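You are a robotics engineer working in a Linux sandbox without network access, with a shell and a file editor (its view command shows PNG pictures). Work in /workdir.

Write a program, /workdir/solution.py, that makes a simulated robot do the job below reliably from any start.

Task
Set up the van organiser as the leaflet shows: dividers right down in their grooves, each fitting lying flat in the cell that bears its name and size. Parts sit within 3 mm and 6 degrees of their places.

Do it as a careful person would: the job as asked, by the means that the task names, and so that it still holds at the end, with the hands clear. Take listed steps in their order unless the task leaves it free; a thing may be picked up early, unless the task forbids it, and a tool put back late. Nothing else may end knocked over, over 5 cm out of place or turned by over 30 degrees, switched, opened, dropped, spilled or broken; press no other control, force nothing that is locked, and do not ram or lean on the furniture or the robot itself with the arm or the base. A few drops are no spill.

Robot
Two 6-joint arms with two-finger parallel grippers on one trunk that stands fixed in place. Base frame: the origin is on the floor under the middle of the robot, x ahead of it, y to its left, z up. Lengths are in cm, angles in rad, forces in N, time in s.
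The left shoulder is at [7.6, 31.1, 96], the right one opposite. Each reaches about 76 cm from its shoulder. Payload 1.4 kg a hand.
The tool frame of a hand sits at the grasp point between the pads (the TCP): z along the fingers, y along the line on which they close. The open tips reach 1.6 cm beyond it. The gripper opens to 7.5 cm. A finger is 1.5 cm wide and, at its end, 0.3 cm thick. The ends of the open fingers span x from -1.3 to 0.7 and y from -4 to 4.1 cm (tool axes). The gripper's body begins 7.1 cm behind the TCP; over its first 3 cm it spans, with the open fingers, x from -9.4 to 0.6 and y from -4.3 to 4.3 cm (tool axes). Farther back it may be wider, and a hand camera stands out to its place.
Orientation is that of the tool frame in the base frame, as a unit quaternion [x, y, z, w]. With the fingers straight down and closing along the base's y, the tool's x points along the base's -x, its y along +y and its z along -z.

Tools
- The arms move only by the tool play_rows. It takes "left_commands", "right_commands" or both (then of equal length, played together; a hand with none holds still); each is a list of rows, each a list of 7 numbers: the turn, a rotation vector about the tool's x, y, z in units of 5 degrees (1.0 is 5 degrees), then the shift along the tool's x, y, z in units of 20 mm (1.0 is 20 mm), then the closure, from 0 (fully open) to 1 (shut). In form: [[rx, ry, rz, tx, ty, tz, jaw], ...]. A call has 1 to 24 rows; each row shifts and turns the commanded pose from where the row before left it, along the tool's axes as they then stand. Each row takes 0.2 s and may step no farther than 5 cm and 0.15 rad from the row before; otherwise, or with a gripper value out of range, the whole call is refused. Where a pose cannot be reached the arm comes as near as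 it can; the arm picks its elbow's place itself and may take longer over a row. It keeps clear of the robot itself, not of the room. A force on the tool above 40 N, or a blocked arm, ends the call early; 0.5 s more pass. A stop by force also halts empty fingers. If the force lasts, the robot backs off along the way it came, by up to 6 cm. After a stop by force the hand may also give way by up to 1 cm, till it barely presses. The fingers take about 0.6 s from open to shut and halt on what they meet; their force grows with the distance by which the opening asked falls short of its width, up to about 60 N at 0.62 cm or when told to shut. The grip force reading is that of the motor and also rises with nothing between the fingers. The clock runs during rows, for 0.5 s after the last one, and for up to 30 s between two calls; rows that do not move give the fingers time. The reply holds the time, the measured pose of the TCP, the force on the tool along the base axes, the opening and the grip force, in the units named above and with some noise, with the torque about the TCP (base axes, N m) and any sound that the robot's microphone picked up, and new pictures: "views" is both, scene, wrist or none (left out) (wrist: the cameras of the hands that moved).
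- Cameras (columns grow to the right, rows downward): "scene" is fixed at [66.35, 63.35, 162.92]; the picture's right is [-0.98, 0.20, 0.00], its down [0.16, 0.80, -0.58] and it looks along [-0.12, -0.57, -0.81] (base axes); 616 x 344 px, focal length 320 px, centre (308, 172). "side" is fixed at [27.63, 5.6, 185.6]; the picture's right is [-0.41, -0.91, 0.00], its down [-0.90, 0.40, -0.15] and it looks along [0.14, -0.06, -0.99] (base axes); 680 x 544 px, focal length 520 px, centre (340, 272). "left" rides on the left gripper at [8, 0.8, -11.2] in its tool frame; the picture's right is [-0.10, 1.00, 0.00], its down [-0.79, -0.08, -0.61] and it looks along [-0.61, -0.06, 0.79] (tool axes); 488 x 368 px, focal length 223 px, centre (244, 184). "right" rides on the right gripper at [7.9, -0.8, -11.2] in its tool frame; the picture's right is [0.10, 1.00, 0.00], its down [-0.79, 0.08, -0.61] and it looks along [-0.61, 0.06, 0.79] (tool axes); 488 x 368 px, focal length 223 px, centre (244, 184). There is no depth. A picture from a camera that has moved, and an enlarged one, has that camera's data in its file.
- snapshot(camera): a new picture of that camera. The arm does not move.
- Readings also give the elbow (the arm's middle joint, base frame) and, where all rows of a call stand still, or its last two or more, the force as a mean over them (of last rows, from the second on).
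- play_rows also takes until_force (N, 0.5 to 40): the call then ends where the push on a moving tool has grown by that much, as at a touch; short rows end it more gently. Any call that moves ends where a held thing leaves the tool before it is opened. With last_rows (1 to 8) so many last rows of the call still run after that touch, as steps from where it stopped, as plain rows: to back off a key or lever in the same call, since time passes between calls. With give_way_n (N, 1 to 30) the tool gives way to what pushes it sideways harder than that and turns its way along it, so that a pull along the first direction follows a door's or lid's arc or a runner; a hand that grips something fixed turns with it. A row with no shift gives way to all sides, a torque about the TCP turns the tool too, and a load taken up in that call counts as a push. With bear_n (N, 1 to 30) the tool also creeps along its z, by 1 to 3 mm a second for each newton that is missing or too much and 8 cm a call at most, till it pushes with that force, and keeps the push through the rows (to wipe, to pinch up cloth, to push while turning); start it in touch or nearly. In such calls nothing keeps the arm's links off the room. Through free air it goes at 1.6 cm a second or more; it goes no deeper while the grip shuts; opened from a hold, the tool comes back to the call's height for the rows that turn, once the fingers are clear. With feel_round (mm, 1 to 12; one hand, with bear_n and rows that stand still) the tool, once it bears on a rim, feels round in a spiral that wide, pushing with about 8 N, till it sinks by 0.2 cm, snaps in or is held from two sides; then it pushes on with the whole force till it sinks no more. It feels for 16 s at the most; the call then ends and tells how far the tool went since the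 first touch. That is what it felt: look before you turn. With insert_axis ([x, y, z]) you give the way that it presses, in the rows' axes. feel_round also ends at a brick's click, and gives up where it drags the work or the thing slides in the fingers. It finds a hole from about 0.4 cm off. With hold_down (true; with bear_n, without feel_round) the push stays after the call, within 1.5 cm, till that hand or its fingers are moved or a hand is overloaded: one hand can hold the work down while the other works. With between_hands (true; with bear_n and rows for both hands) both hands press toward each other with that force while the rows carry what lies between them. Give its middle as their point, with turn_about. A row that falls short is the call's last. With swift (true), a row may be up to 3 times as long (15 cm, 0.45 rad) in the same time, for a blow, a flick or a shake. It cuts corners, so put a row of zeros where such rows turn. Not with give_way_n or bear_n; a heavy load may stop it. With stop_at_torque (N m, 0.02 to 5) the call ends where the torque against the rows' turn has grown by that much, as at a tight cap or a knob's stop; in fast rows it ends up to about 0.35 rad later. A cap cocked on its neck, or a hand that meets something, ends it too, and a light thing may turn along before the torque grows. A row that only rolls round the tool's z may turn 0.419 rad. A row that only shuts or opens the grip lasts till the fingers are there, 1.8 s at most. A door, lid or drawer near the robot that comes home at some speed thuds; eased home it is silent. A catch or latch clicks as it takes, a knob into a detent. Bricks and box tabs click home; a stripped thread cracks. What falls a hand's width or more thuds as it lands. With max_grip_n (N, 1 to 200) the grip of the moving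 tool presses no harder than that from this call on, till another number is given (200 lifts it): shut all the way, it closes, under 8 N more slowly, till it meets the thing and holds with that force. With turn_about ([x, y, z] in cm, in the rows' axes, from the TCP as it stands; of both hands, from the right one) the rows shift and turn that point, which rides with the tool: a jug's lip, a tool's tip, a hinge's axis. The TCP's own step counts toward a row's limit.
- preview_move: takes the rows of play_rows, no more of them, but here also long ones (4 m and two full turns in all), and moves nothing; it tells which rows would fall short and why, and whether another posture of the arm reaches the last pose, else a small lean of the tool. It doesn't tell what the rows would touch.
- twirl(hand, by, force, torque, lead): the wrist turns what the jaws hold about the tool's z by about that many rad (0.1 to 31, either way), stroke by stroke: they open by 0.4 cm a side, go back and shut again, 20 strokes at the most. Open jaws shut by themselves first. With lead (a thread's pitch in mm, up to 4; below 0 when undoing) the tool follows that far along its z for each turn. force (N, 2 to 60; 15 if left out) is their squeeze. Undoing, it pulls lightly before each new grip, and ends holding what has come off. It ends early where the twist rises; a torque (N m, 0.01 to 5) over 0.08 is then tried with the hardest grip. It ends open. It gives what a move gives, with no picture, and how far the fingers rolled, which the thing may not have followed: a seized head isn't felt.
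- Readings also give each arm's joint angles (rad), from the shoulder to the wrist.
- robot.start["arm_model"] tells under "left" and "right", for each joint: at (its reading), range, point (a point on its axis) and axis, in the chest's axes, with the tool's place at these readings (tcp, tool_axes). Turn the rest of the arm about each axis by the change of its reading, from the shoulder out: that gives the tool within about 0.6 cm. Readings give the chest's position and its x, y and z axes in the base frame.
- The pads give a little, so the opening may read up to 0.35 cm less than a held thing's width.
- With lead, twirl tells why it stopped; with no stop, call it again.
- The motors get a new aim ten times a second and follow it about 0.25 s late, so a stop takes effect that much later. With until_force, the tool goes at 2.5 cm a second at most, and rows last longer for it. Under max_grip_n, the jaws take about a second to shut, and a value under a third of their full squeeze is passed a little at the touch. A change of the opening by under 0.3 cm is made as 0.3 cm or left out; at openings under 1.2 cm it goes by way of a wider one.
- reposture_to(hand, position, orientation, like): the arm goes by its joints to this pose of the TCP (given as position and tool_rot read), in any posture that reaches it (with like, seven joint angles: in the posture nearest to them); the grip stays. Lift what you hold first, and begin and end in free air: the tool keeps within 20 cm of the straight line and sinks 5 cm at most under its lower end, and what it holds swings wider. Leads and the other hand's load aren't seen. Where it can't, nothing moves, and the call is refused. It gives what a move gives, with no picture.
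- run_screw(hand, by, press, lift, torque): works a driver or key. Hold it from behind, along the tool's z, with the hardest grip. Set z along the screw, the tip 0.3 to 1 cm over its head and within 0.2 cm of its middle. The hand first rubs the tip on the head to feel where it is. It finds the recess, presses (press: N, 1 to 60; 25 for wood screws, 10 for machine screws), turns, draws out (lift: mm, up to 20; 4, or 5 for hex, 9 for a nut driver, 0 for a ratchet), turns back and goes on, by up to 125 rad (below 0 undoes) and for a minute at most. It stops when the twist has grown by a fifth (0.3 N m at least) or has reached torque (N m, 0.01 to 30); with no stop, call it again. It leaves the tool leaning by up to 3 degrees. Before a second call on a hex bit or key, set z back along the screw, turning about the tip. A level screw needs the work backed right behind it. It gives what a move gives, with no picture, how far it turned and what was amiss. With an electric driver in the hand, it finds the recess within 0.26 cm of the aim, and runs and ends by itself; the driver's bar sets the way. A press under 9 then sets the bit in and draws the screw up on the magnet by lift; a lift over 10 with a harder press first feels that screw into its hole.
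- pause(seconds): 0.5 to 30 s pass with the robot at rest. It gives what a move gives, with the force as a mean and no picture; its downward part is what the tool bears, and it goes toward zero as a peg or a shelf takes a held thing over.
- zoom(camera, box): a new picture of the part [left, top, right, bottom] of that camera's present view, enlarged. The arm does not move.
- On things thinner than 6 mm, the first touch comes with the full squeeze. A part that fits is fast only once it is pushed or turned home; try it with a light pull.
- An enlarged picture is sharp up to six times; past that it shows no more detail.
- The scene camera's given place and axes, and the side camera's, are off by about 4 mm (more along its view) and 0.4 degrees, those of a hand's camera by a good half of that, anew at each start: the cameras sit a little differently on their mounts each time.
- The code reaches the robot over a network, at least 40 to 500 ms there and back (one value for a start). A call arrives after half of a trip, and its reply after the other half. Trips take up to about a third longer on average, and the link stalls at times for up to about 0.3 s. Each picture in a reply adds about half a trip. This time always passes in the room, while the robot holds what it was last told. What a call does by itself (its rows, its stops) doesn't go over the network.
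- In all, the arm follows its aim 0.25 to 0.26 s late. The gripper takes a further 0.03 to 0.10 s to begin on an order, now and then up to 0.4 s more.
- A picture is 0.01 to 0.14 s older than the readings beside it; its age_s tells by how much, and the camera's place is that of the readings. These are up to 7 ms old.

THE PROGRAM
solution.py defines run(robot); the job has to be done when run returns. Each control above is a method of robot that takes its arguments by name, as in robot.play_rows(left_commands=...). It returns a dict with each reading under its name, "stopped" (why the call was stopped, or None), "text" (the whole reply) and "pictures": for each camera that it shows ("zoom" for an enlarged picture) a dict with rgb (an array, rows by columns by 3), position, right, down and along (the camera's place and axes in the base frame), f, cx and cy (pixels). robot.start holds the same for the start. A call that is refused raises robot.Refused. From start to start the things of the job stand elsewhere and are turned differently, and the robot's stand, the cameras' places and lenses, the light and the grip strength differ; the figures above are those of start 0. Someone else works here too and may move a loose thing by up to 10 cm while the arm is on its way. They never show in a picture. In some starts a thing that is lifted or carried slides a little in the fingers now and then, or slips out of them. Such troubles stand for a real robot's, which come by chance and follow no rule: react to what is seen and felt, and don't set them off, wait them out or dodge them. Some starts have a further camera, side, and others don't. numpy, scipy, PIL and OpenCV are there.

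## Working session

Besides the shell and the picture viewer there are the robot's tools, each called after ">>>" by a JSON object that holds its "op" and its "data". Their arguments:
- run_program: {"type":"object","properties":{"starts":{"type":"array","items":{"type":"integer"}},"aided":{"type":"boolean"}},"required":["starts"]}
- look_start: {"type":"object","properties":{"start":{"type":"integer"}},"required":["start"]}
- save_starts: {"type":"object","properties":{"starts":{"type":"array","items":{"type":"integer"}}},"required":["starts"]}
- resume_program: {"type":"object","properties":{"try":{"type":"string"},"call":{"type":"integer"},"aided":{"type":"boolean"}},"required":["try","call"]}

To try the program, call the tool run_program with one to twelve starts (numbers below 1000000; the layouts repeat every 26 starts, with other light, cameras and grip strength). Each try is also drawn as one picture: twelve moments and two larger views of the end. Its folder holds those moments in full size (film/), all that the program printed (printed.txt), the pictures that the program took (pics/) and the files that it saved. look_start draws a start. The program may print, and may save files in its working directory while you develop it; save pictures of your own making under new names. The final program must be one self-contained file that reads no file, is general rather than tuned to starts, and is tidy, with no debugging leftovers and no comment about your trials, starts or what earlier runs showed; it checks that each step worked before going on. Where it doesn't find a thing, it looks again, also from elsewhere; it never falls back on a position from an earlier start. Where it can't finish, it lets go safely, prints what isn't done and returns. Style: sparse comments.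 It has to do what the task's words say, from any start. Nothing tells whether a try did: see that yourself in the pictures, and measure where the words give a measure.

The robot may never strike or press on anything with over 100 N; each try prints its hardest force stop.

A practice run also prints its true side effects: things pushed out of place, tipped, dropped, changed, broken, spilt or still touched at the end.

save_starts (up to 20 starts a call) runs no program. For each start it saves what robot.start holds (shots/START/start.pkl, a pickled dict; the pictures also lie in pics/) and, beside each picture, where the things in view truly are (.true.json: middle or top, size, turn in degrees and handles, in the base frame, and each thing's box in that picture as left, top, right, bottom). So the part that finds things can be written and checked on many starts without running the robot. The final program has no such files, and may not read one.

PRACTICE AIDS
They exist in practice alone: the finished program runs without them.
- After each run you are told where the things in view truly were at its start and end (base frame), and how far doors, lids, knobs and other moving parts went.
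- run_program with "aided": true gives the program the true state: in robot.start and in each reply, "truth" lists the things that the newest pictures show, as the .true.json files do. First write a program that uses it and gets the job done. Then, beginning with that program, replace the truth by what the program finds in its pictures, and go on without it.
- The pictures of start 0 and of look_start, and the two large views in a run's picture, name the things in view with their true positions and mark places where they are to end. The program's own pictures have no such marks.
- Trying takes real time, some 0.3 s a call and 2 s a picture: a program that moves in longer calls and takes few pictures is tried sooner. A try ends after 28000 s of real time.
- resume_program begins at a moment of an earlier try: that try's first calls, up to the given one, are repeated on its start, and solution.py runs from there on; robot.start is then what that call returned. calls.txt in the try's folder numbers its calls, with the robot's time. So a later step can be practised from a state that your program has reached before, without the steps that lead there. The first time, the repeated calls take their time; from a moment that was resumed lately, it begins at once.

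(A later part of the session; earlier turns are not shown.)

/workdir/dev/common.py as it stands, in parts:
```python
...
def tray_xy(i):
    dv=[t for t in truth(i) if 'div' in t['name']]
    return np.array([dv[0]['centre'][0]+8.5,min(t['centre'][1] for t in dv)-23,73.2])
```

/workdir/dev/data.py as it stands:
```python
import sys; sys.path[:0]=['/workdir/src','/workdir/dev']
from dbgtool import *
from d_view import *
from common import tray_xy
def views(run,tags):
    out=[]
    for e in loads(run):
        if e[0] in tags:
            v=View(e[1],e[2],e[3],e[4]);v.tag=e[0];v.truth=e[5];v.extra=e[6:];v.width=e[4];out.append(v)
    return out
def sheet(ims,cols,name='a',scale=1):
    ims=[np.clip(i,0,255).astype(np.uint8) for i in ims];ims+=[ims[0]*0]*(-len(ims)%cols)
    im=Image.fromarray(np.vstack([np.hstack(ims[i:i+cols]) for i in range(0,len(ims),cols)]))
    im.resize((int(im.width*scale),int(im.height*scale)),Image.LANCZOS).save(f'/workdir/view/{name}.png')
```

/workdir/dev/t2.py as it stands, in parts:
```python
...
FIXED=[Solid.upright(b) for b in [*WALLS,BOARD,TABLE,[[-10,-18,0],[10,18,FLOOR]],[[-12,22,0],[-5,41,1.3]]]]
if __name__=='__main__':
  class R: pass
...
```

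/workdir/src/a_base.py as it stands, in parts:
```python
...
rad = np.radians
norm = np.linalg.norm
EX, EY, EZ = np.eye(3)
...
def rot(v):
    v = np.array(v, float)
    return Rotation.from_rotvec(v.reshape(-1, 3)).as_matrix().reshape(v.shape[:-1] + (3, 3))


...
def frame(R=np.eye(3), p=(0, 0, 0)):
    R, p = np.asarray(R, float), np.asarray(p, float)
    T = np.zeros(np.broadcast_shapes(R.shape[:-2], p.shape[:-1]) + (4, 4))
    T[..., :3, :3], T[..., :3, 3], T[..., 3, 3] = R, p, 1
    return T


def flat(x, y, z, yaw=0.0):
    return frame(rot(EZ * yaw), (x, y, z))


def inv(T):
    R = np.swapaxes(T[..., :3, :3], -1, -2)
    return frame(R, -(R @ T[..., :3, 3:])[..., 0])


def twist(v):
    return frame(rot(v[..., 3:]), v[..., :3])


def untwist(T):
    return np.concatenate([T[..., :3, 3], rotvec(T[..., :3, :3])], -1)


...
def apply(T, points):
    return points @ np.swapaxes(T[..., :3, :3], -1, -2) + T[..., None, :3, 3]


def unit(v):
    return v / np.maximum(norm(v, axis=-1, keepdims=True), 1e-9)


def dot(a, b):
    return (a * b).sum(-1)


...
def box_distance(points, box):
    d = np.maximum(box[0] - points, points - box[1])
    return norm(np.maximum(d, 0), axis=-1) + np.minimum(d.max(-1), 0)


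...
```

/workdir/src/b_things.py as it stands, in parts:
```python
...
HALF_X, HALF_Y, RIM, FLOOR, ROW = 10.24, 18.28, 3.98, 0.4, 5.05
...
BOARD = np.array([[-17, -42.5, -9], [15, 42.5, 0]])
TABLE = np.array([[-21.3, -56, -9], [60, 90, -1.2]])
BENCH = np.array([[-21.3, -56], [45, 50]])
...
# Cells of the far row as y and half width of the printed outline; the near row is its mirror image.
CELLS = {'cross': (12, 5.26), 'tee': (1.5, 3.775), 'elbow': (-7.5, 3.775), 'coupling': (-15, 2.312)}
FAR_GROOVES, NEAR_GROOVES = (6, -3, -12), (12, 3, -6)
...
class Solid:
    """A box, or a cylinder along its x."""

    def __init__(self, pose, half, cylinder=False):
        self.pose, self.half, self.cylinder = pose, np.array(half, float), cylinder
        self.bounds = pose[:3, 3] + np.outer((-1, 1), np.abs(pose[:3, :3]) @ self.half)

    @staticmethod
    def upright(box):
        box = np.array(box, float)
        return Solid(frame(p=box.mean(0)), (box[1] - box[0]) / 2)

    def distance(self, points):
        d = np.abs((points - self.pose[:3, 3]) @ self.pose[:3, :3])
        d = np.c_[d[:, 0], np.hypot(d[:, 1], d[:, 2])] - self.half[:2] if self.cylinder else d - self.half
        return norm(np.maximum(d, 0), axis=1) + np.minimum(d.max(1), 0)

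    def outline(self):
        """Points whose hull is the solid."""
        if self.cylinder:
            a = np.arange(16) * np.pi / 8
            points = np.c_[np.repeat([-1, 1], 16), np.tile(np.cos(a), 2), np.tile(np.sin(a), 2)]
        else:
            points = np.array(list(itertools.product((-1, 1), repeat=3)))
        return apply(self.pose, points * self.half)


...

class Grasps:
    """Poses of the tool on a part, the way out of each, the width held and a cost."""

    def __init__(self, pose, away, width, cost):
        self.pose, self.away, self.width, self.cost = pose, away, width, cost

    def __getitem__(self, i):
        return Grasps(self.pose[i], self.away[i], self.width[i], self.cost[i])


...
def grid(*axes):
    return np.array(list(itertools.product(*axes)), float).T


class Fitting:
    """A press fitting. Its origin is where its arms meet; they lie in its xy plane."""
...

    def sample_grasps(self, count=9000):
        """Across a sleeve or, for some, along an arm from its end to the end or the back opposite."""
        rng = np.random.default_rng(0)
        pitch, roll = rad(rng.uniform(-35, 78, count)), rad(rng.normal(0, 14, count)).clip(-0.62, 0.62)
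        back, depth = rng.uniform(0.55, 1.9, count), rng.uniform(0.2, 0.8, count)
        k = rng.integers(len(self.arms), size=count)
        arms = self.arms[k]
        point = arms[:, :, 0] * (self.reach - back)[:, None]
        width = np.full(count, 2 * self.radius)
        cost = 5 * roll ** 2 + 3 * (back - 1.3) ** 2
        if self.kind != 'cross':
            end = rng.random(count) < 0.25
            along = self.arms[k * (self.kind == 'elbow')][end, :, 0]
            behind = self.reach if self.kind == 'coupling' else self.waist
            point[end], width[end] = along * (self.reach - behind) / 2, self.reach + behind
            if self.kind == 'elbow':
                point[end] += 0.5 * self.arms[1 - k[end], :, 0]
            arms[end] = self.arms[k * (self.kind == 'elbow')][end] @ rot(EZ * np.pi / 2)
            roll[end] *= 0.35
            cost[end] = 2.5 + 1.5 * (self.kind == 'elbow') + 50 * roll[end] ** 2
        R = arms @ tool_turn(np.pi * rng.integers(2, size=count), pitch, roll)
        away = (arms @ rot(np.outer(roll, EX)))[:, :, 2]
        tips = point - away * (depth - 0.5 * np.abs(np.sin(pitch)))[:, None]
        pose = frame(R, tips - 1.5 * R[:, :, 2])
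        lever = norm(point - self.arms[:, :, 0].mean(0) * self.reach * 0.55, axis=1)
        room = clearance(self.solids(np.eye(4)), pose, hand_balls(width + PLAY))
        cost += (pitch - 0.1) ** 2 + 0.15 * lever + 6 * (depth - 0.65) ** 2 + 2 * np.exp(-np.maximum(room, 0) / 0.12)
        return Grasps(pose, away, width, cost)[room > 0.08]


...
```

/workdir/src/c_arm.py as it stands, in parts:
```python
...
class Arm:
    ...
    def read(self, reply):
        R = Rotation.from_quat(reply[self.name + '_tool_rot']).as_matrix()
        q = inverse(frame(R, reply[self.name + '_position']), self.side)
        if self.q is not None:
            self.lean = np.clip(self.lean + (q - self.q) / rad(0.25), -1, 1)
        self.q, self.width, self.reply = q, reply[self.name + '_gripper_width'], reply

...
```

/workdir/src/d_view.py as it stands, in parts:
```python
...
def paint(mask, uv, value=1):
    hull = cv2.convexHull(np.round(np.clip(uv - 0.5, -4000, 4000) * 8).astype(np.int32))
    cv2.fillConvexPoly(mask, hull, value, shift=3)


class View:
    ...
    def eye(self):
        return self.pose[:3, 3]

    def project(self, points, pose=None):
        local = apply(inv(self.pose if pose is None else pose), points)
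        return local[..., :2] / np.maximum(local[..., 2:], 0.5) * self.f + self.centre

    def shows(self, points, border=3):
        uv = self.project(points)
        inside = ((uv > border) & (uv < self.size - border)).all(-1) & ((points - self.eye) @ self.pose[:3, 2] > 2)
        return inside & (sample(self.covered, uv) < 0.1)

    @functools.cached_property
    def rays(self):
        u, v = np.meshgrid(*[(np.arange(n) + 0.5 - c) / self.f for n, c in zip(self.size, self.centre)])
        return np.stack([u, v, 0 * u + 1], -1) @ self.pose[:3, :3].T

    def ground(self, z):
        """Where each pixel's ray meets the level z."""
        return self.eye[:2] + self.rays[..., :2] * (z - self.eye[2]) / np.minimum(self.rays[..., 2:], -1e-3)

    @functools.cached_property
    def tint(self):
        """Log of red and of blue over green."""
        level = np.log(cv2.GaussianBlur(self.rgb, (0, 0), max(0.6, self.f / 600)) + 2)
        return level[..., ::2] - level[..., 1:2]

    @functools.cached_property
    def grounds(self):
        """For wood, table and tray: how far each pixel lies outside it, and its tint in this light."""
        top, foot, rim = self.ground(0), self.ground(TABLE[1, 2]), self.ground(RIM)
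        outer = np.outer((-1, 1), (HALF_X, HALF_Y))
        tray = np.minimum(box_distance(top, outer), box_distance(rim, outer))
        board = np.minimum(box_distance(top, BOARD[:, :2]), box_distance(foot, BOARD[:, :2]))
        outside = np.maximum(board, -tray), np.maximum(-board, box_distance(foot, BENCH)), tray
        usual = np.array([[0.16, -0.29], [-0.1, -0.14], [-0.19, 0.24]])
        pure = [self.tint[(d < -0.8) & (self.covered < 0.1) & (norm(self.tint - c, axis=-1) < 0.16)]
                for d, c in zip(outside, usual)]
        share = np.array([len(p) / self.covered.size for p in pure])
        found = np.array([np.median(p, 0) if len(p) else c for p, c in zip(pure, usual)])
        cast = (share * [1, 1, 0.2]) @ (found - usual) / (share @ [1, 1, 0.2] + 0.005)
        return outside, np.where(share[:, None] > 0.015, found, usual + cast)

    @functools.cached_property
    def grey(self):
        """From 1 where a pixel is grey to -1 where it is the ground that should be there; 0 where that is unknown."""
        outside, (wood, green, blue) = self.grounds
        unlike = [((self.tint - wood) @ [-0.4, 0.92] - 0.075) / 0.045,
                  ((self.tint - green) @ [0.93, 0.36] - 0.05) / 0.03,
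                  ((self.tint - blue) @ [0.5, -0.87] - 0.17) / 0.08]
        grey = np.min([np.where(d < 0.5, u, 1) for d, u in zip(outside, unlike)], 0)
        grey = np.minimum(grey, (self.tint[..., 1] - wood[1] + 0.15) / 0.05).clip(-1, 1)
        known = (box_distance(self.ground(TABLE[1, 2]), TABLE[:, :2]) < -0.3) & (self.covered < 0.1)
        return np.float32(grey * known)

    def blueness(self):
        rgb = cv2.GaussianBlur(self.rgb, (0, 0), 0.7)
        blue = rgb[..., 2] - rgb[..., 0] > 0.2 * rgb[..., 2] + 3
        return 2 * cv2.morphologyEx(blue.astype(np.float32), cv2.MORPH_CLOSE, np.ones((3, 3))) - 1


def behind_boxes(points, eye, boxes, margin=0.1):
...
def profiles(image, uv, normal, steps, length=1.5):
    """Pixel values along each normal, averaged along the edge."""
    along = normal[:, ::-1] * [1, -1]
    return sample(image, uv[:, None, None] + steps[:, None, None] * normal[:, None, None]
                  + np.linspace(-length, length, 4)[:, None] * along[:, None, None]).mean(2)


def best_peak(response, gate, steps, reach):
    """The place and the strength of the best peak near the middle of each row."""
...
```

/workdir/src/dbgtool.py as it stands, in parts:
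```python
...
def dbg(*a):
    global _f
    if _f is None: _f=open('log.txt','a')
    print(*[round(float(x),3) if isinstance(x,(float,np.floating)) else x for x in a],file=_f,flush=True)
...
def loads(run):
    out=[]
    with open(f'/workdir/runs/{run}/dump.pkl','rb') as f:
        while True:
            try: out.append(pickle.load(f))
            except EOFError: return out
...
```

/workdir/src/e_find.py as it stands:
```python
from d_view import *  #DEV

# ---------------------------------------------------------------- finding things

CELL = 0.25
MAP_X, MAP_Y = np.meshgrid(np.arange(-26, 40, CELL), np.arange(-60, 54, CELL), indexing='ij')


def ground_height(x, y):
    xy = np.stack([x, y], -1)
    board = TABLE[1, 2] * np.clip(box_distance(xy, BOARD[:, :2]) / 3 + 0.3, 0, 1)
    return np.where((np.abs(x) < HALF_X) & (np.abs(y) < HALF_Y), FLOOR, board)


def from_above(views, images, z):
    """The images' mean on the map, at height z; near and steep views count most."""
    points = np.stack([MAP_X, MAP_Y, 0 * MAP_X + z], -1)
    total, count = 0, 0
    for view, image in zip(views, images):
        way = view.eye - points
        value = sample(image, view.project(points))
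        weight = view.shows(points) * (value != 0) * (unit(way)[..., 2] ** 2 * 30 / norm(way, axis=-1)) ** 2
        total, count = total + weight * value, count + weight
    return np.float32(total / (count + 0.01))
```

View /workdir/view/a.png

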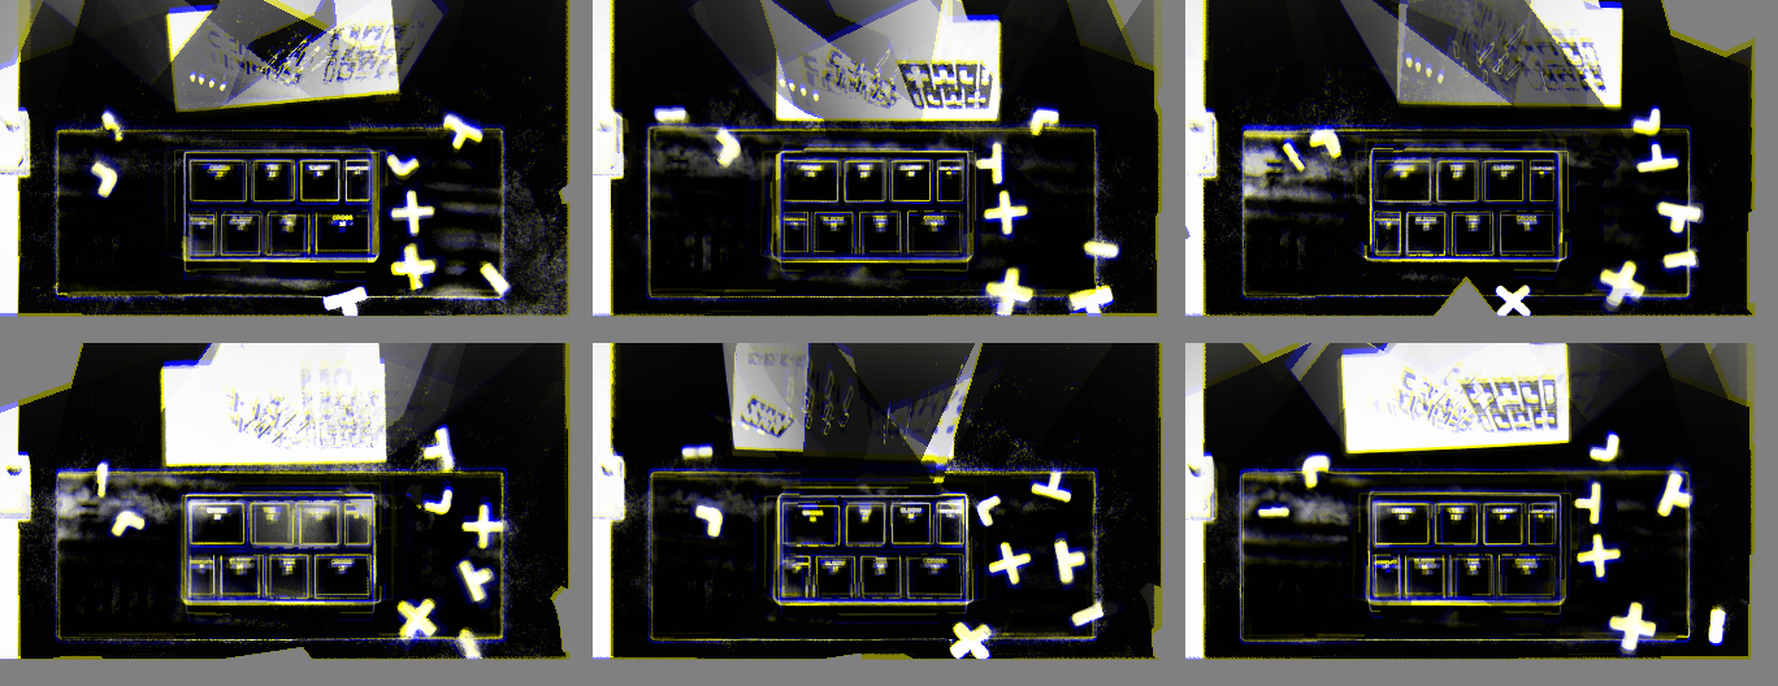

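```bash
cd /workdir; python3 - <<'EOF'
p='/workdir/src/d_view.py';s=open(p).read()
a=s.index("    @functools.cached_property\n    def grounds");b=s.index("    def blueness")
s=s[:a]+'''    @functools.cached_property
    def grounds(self):
        """For wood, table and tray: how far each pixel lies outside it, and its tint there in this light."""
        top, foot, rim = self.ground(0), self.ground(TABLE[1, 2]), self.ground(RIM)
        outer = np.outer((-1, 1), (HALF_X, HALF_Y))
        tray = np.minimum(box_distance(top, outer), box_distance(rim, outer))
        board = np.minimum(box_distance(top, BOARD[:, :2]), box_distance(foot, BOARD[:, :2]))
        outside = np.maximum(board, -tray), np.maximum(-board, box_distance(foot, BENCH)), tray
        few = np.s_[2::4, 2::4]
        tint, behind = self.tint[few], (foot[few][..., 0] > 16) & (np.abs(foot[few][..., 1]) < 36)
        zones = [(d[few] < -0.4) & (self.covered[few] < 0.1) for d in outside]
        usual = np.array([[0.16, -0.29], [-0.1, -0.14], [-0.19, 0.24]])
        pure = [tint[zone & ~behind & (norm(tint - c, axis=-1) < 0.16)] for zone, c in zip(zones, usual)]
        share = np.array([len(p) / behind.size for p in pure])
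        found = np.array([np.median(p, 0) if len(p) else c for p, c in zip(pure, usual)])
        cast = (share * [1, 1, 0.2]) @ (found - usual) / (share @ [1, 1, 0.2] + 0.005)
        blur = 0.4 * self.f / self.eye[2]
        tints = []
        for zone, c, near in zip(zones, np.where(share[:, None] > 0.04, found, usual + cast), (0.06, 0.045, 0.12)):
            local = c
            for _ in range(4):
                w = np.float32(zone & (norm(tint - local, axis=-1) < near))[..., None]
                total = cv2.GaussianBlur(np.dstack([w * tint, w]), (0, 0), blur)
                wide = ((w * tint).sum((0, 1)) + 30 * c) / (w.sum() + 30)
                local = (total[..., :2] + 0.02 * wide) / (total[..., 2:] + 0.02)
            tints.append(cv2.resize(np.float32(local), tuple(map(int, self.size))))
        return outside, tints

    @functools.cached_property
    def grey(self):
        """From 1 where a pixel is grey to -1 where it is the ground that should be there; 0 where that is unknown."""
        outside, (wood, green, blue) = self.grounds
        unlike = [((self.tint - wood) @ [-0.4, 0.92] - 0.06) / 0.04,
                  ((self.tint - green) @ [0.93, 0.36] - 0.045) / 0.03,
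                  ((self.tint - blue) @ [0.5, -0.87] - 0.17) / 0.08]
        grey = np.min([np.where(d < 0.5, u, 1) for d, u in zip(outside, unlike)], 0)
        grey = np.minimum(grey, (self.tint[..., 1] - wood[..., 1] + 0.15) / 0.05).clip(-1, 1)
        known = (box_distance(self.ground(TABLE[1, 2]), BENCH) < -0.3) & (self.covered < 0.1)
        return np.float32(grey * known)

'''+s[b:]
open(p,'w').write(s)
EOF
cat >> src/e_find.py <<'EOF'

def stencil(solids, size):
    """The solids round the origin, seen from above on the map's grid."""
    x, y = np.meshgrid(*[np.arange(-size, size + 0.01, CELL)] * 2, indexing='ij')
    points = np.c_[x.ravel(), y.ravel(), 0 * x.ravel()]
    return np.min([s.distance(points) for s in solids], 0).reshape(x.shape)


def best_match(image, kernels):
    """For each cell of the map, the best response to any of the kernels, and which that is."""
    responses = np.array([cv2.filter2D(image, -1, k * CELL ** 2, borderType=cv2.BORDER_CONSTANT) for k in kernels])
    return responses.max(0), responses.argmax(0)


def find_leaflet(views):
    """The pose of the middle of the leaflet's front foot, or None."""
    image = from_above(views, [v.grey for v in views], TABLE[1, 2])
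    yaws, kernels = rad(np.arange(-16, 17, 1.0)), []
    for yaw in yaws:
        u, v = np.meshgrid(np.arange(-11, 11.01, CELL), np.arange(-26, 26.01, CELL), indexing='ij')
        d = box_distance(np.stack([u, v], -1) @ rot(EZ * yaw)[:2, :2], np.array([[0, -21.5], [30, 21.5]]))
        kernels.append(np.where(d < 0, 1.0, -1.0) * (np.abs(d) < 1.2) * (u * np.cos(yaw) + v * np.sin(yaw) < 4))
    score, which = best_match(image, kernels)
    i = np.unravel_index(np.where(MAP_X > BOARD[1, 0], score, -1).argmax(), score.shape)
    dbg('leaflet', score[i], MAP_X[i], MAP_Y[i], np.degrees(yaws[which[i]]))  #DBG
    return flat(MAP_X[i], MAP_Y[i], TABLE[1, 2], yaws[which[i]]) if score[i] > 40 else None


def leaflet_solids(foot):
    lean = rad(20)
    face = foot @ frame(rot(EY * lean)) @ flat(1.2, 0, 15.5)
    return [Solid(face, (1.5, 21.9, 16)), Solid(foot @ flat(13, 0, 5), (9, 21.9, 5))]


def silhouette(view, solids):
    mask = np.zeros(view.covered.shape, np.float32)
    for solid in solids:
        points = solid.outline()
        if ((points - view.eye) @ view.pose[:3, 2] > 1).all():
            paint(mask, view.project(points))
    return mask


def ray_meets(solids, points, way, steps):
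    probes = (points[:, None] + steps[:, None] * way[:, None]).reshape(-1, 3)
    return np.min([s.distance(probes) for s in solids], 0).reshape(len(points), len(steps)).min(1) < -0.02


def fitting_edges(part, pose, eye):
    """Visible edge points of a fitting, with direction, outward side and kind: 0 outline, 1 step, 2 dark line."""
    rows = []
    (inner, outer), r = part.sleeve, part.radius
    for arm in pose[:3, :3] @ part.arms:
        axis, origin = arm[:, 0], pose[:3, 3]
        across = (eye - origin) - dot(eye - origin, axis) * axis
        front, side = unit(across), unit(np.cross(axis, across))
        limb = np.arccos(min(0.9, r / norm(across)))
        for s, a in itertools.product(np.linspace(inner + 0.25, outer - 0.15, 8), (limb, -limb)):
            n = front * np.cos(a) + side * np.sin(a)
            rows.append(np.r_[origin + s * axis + r * n, axis, n, 0])
        open_end = dot(eye - origin - outer * axis, axis) > 0
        for a in np.linspace(-np.pi, np.pi, 30, endpoint=False):
            n, along = front * np.cos(a) + side * np.sin(a), side * np.cos(a) - front * np.sin(a)
            facing = abs(a) < limb
            if facing or open_end:
                rows.append(np.r_[origin + outer * axis + r * n, along, axis + 0.3 * n * (not facing), facing and open_end])
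            if abs(a) < limb - 0.3:
                rows.append(np.r_[origin + part.ring * axis + r * n, along, axis, 2])
    rows = np.array(rows)
    solids, way = part.solids(pose), unit(eye - rows[:, :3])
    hidden = ray_meets(solids, rows[:, :3], way, np.arange(0.3, 8, 0.4))
    backed = ray_meets(solids, rows[:, :3] + 0.2 * rows[:, 6:9], -way, np.arange(-0.4, 8, 0.4))
    rows[(rows[:, 9] == 0) & backed, 9] = 1
    rows = rows[~hidden]
    return rows[:, :3], rows[:, 3:6], rows[:, 6:9], rows[:, 9]


def edges_in_view(view, edges, others):
    points, along, out, kind = edges
    use = view.shows(points)
    near = [s for s in others if s.bounds[1, 2] > points[:, 2].min() and box_distance(points.mean(0), s.bounds) < 14]
    if near:
        use &= ~ray_meets_any(near, points, view.eye)
    points, uv = points[use], view.project(points[use])
    normal = unit(view.project(points + 0.01 * along[use]) - uv)[:, ::-1] * [-1, 1]
    normal *= np.where(dot(view.project(points + 0.01 * out[use]) - uv, normal) < 0, -1, 1)[:, None]
    return points, uv, normal, kind[use]


def ray_meets_any(solids, points, eye):
    """Whether the box round any of the solids hides each point."""
    return np.any([behind_boxes(apply(inv(s.pose), points), apply(inv(s.pose), eye[None])[0],
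                                np.outer((-1, 1), s.half)[None], 0.04) for s in solids], 0)


def by_colour(view, image, uv, normal, kind, reach):
    """Where along each normal the part's colour ends, in pixels, and how sure that is."""
    steps = np.linspace(-reach, reach, 25)
    total = np.cumsum(profiles(image, uv, normal, steps, 1.0), 1) / 12
    top = total.max(1)
    sure = np.minimum(top, top - total[:, -1]).clip(0, 0.3) / 0.3
    return steps[total.argmax(1)] + reach / 24, (kind == 0) * sure


def by_contrast(view, image, uv, normal, kind, reach):
    """Where along each normal the sharpest edge or dark line lies, in pixels, and how sure that is."""
    steps = np.arange(-int(2 * reach) - 5, int(2 * reach) + 6) * 0.5
    level = gaussian_filter1d(np.log(profiles(view.rgb, uv, normal, steps, 3.0) + 8), 1.3, axis=1)
    bright = level.mean(-1)
    step = level[:, 6:-2] - level[:, 2:-6]
    step = np.abs(step.mean(-1)) + 1.5 * norm(step - step.mean(-1, keepdims=True), axis=-1)
    line = (bright[:, :-8] + bright[:, 8:]) / 2 - bright[:, 4:-4]
    dark = np.minimum(bright[:, :-8], bright[:, 8:]) - bright[:, 4:-4]
    is_line = (kind == 2)[:, None]
    shift, strength = best_peak(np.where(is_line, line, step), np.where(is_line, 2 * dark, step), steps[4:-4], reach)
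    return shift, (strength / 0.1).clip(0, 1) ** 2


def fit_part(part, pose, views, others, stages, prior, spread):
    """Moves a part's pose till its edges meet those in the views.

    stages are pairs of a way to find edges and how far it looks; spread is the doubt of the prior, in its own axes.
    Returns the pose and the share of the edges that were met.
    """
    share = 0.0
    for measure, reach in stages:
        found = []
        for view in views:
            points, uv, normal, kind = edges_in_view(view, part.edges(pose, view.eye), others)
            if len(points) > 5:
                scale = view.f / ((points - view.eye) @ view.pose[:3, 2]).mean()
                shift, sure = measure(view, part.colour(view), uv, normal, kind, max(reach * scale, 1.5))
                used = (kind == 0) | (measure is by_contrast)
                found.append((view, apply(inv(pose), points), uv + shift[:, None] * normal, normal, sure, scale, used))
        for _ in range(4):
            H = np.diag(1 / spread ** 2)
            b = -H @ untwist(inv(prior) @ pose)
            met, count = 0, 0
            for view, local, uv, normal, sure, scale, used in found:
                seen = apply(inv(view.pose) @ pose, local)
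                miss = dot(uv - view.project(apply(pose, local)), normal) / scale
                g = view.f / scale / seen[:, 2:] * np.c_[normal, -dot(normal, seen[:, :2]) / seen[:, 2]]
                g = g @ view.pose[:3, :3].T @ pose[:3, :3]
                J = np.c_[g, np.cross(local, g)]
                weight = sure / (1 + (miss / (0.4 * reach)) ** 2) ** 2 / (0.6 * reach + 0.3 / scale) ** 2
                H, b = H + J.T @ (J * weight[:, None]), b + J.T @ (weight * miss)
                met, count = met + (sure * (np.abs(miss) < 0.35 * reach)).sum(), count + used.sum()
            pose, share = pose @ twist(np.linalg.solve(H, b)), met / max(count, 25)
    return pose, share


ROUGH = [(by_colour, reach) for reach in (1.1, 1.0, 0.8, 0.6, 0.5)]
FINE = [(by_contrast, reach) for reach in (0.35, 0.3, 0.2, 0.15, 0.1)]
LOOSE = np.array([1.5, 1.5, 0.4, 0.2, 0.2, 0.4])


def cover(part, pose, views, others):
    """How much of the part's colour lies inside its outline, less what does not, in square centimetres."""
    total, count = 0, 0.02
    for view in views:
        mask = silhouette(view, part.solids(pose))
        near = [s for s in others if s.bounds[1, 2] > pose[2, 3] and box_distance(pose[:3, 3], s.bounds) < 12]
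        way = view.eye - pose[:3, 3]
        front = [s for s in near if dot(np.clip(pose[:3, 3], *s.bounds)[:2] - pose[:2, 3], way[:2]) > 0]
        image = part.colour(view) * (1 - silhouette(view, front))
        seen = (mask * (image != 0)).sum() / (mask.sum() + 1)
        if seen > 0.5:
            weight = (seen * unit(way)[2]) ** 4 * (30 / norm(way)) ** 2
            depth = -way @ view.pose[:3, 2]
            total, count = total + weight * (mask * image).sum() / seen * (depth / view.f) ** 2 * depth / norm(way), count + weight
    return total / count


def find_fittings(parts, views, others):
    """Poses for those of the parts that show in the views and are none of the other solids."""
    thin = [np.ones((int(0.45 * v.f / v.eye[2]) + 1,) * 2) for v in views]
    standing = [s for s in others if s.bounds[1, 2] > FLOOR + 0.05]
    images = [cv2.morphologyEx(v.grey, cv2.MORPH_OPEN, k) * (1 - silhouette(v, standing)) for v, k in zip(views, thin)]
    ground = ground_height(MAP_X, MAP_Y)
    image = from_above(views, images, ground + 1.1) - 0.1
    yaws = rad(np.arange(0, 360, 12))
    matches = []
    for part in parts:
        shapes = [stencil(part.solids(flat(0, 0, 0, yaw) @ flat(*-part.middle)), 5.5) for yaw in yaws]
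        matches.append(best_match(image, [np.float32(d < -0.1) for d in shapes]))
    peak = np.max([score / area(part) ** 0.5 for part, (score, _) in zip(parts, matches)], 0)
    spots = []
    while len(spots) < 11 and peak.max() > 0.7:
        i = np.unravel_index(peak.argmax(), peak.shape)
        apart = np.hypot(MAP_X - MAP_X[i], MAP_Y - MAP_Y[i])
        near = sorted(views, key=lambda v: norm(v.eye[:2] - [MAP_X[i], MAP_Y[i]]))
        near = [v for v in near if v.shows(np.array([[MAP_X[i], MAP_Y[i], 1.0]]), 10)[0]][:4]
        options = []
        for part, (score, which) in zip(parts, matches):
            j = np.unravel_index(np.where(apart < 2.6, score, -99).argmax(), score.shape)
            pose = flat(MAP_X[j], MAP_Y[j], ground[j] + part.radius, yaws[which[j]]) @ flat(*-part.middle)
            if score[j] / area(part) ** 0.5 > 0.55 * peak[i]:
                pose, _ = fit_part(part, pose, near, standing, ROUGH, pose, LOOSE)
                options.append((cover(part, pose, near, standing), pose))
            else:
                options.append((-9, pose))
        spots.append(options)
        best = max(range(len(parts)), key=lambda k: options[k][0])
        cells = np.c_[MAP_X[apart < 9], MAP_Y[apart < 9], 0 * apart[apart < 9] + options[best][1][2, 3]]
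        taken = np.min([s.distance(cells) for s in parts[best].solids(options[best][1])], 0) < 0.9
        peak[apart < 9] *= ~taken
        peak[apart < 3] = 0
    if not spots:
        return {}
    scores = np.array([[score for score, _ in options] for options in spots])
    dbg('spots', np.c_[[o[0][1][:2, 3] for o in spots], scores].round(1))  #DBG
    worth = scores - 0.25 * np.array([area(part) for part in parts])
    pairs = zip(*linear_sum_assignment(-worth.clip(0)))
    return {parts[k]: spots[i][k][1] for i, k in pairs if worth[i, k] > 0}


def area(part):
    return 2 * part.radius * (len(part.arms) * part.reach - (len(part.arms) - 2) * part.radius)

EOF
python3 - <<'EOF'
p='/workdir/src/e_find.py';s=open(p).read()
a=s.index("def fitting_edges");b=s.index("def edges_in_view")
fe=s[a:b];s=s[:a]+s[b:]
a=s.index("def ray_meets(");b=s.index("def edges_in_view")
rm=s[a:b];s=s[:a]+s[b:]
open(p,'w').write(s)
fe=fe.rstrip().replace("def fitting_edges(part, pose, eye)","def edges(self, pose, eye)").replace("part.","self.").replace(" of a fitting","")
fe='\n'.join('    '+l if l else l for l in fe.split('\n'))
p='/workdir/src/b_things.py';s=open(p).read()
s=s.replace("class Grasps:",rm+"class Grasps:")
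s=s.replace("    def sample_grasps",fe+"\n\n    @staticmethod\n    def colour(view):\n        return view.grey\n\n    def sample_grasps")
open(p,'w').write(s)
EOF
cat > dev/t4.py <<'EOF'
from data import *
from e_find import *
from t2 import FIXED
import time,builtins
F=[Fitting(k,s) for s in(22,15) for k in CELLS]
def tname(f): return ('large ' if f.size==22 else 'small ')+f.kind
def err(f,P,t,o):
    c=apply(P,f.middle[None])[0]-(np.array(t['centre'])-o);per={'cross':90,'coupling':180}.get(f.kind,360)
    R=P[:3,:3]@rot(-EZ*np.pi/2*(f.kind in('tee','elbow')))
    y=(np.degrees(np.arctan2(R[1,0],R[0,0]))-t['yaw']+per/2)%per-per/2
    tilt=np.degrees(abs(np.arcsin(P[2,0])) if f.kind=='coupling' else np.arccos(P[2,2]))
    return np.r_[c*10,y,tilt-(t['tilt'] if t['tilt']<35 else tilt)]
def draw(v,f,P,others=()):
    im=v.rgb.copy();pts,uv,n,k=edges_in_view(v,f.edges(P,v.eye),others)
    for u,kk in zip(uv,k): cv2.circle(im,tuple(int(x) for x in (u-.5)*8),10,[(0,255,0),(255,0,255),(255,0,0)][int(kk)],-1,cv2.LINE_AA,3)
    return im
if __name__=='__main__':
  ims=[];res={}
  for s in map(int,sys.argv[1:]):
    run=f'011_start{s}';V=views(run,['survey']);t0=time.time();o=tray_xy(s);T=[e for e in loads(run) if e[0]=='origin'][0][2]
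    foot=find_leaflet(V);others=FIXED+leaflet_solids(foot)
    got=find_fittings(F,V,others);print(s,'time',round(time.time()-t0),foot[:2,3]);res[s]={f.name:p for f,p in got.items()}
    for f in F:
        if f not in got: print('  MISSING',f.name);continue
        w='  %-12s %s'%(f.name,err(f,got[f],T[tname(f)],o).round(1))
        for v in views(run,['zoom']):
            if v.extra[0]==f.name:
                P,sh=fit_part(f,got[f],[v],others,FINE,got[f],np.array([.3,.3,.3,.08,.08,.08]));w+='  %s %.2f'%(err(f,P,T[tname(f)],o).round(1),sh);ims.append(draw(v,f,P))
        print(w)
  sheet(ims,4,'a',.9)
EOF
cd dev; rm -f log.txt; python3 t4.py 0 4; cat log.txt
```

```text
0 time 13 [20.5 -1.5]
  cross 22     [343.7 389.7 -11.3  -1.    1.3]  [343.7 389.7 -11.3  -1.    1.3] 0.00
  tee 22       [421.3  35.   -6.1 166.8 -16.1]  [421.3  35.   -6.1 166.8 -16.1] 0.00
  elbow 22     [ 166.  -299.   -11.9 -103.    -2. ]  [ 166.  -299.   -11.9 -103.    -2. ] 0.00
  coupling 22  [358.9 242.7 -10.4  52.4   2.1]  [358.9 242.7 -10.4  52.4   2.1] 0.00
  cross 15     [236.5 388.6 -11.9  -0.3   0.8]  [236.5 388.6 -11.9  -0.3   0.8] 0.00
  tee 15       [-322.5  215.7  -10.2   34.4    0.1]  [-322.5  215.7  -10.2   34.4    0.1] 0.00
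  elbow 15     [141.  228.5 -12.2  13.    0. ]  [141.  228.5 -12.2  13.    0. ] 0.00
  coupling 15  [-256.8 -577.2    3.6   -9.4  -23.2]  [-256.8 -577.2    3.6   -9.4  -23.2] 0.00
4 time 13 [20.   -8.25]
  cross 22     [376.7 179.1 -11.3 -21.4   1.7]  [376.7 179.1 -11.3 -21.4   1.7] 0.00
  tee 22       [ 244.2  474.3  -12.5 -168.4    3. ]  [ 244.2  474.3  -12.5 -168.4    3. ] 0.00
  elbow 22     [  96.6 -206.2  -11.8   27.5    1.6]  [  96.6 -206.2  -11.8   27.5    1.6] 0.00
  coupling 22  [308.  375.5 -13.7 -11.2   0.2]  [308.  375.5 -13.7 -11.2   0.2] 0.00
  cross 15     [  37.1 -209.9   10.7   20.1  -15.9]  [  37.1 -209.9   10.7   20.1  -15.9] 0.00
  tee 15       [-119.5  -45.3    2.6  161.2    5.3]  [-119.5  -45.3    2.6  161.2    5.3] 0.00
  elbow 15     [-362.6  254.7   -7.1  145.   -19.9]  [-362.6  254.7   -7.1  145.   -19.9] 0.00
  coupling 15  [ 113.3 -447.   -12.1   45.7    0. ]  [ 113.3 -447.   -12.1   45.7    0. ] 0.00
leaflet 101.499 20.5 -1.5 5.0
spots [[-11.7 -25.4  20.3  17.8  11.8  10.6  19.9  15.5  12.8  10.9]
 [ -0.9 -25.5  12.1  11.4   8.4   8.6  20.   15.9  10.7  10.1]
 [-17.5 -12.7  19.   26.9  18.5  14.3  16.5  20.9  14.5  10.5]
 [ 23.1   2.9  27.1  26.9  18.5  15.7  21.4  19.5  13.3  11.3]
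 [ 23.2   9.7  34.5  26.8  18.1  15.4  25.7  19.6  14.1  10.9]
 [ 22.5  -0.7  23.5  26.1  18.1  15.3  18.9  19.   13.8  11.1]
 [ 22.9  13.5  35.   26.8  19.2  15.   25.7  19.6  13.4  10.4]
 [ 23.   -6.3  26.   25.9  17.1  15.5  20.1  19.2  12.8  10.8]
 [ 15.  -35.5  -9.   11.3  10.2  10.1  11.   16.7  12.3   9.7]
 [ 23.5 -11.2  19.9  20.8  17.3  15.3  15.7  16.2  10.8   9.7]
 [ 24.1 -19.2  22.9  24.9  17.3  15.3  17.5  17.8  13.   10.4]]
leaflet 107.425 20.0 -8.25 -1.0
spots [[-14.5 -30.3  30.3  23.2  16.7  15.   26.1  19.1  13.3  10.3]
 [ -0.8 -41.1  16.   23.8  16.1  14.2  15.6  19.9  13.2  10.7]
 [ 22.5   9.1  27.8  27.2  18.8  15.8  26.   19.6  13.   11.2]
 [ 23.2 -10.   30.3  25.   16.9  15.4  23.2  19.2  12.3  11. ]
 [ 22.3   1.   27.7  27.1  18.8  15.8  24.7  19.7  13.3  11.4]
 [ 23.6  -1.5  31.7  26.4  18.4  15.7  24.7  19.2  13.5  11.1]
 [-18.4  -9.5  18.9  16.5  11.9  11.   21.5  18.2  13.7  10.5]
 [ 23.3 -12.1  31.6  26.4  17.6  15.5  18.1  19.5  13.   11.1]
 [ 23.1 -20.2  24.3  23.5  15.9  15.4  19.5  18.6  12.2  10.9]
 [  8.  -36.8  -9.    9.6   8.8   8.9  10.   16.6  11.7  10.3]
 [ 13.5  26.2  -9.   -9.   13.5  10.3  -9.    9.8  12.6   9.2]]
```

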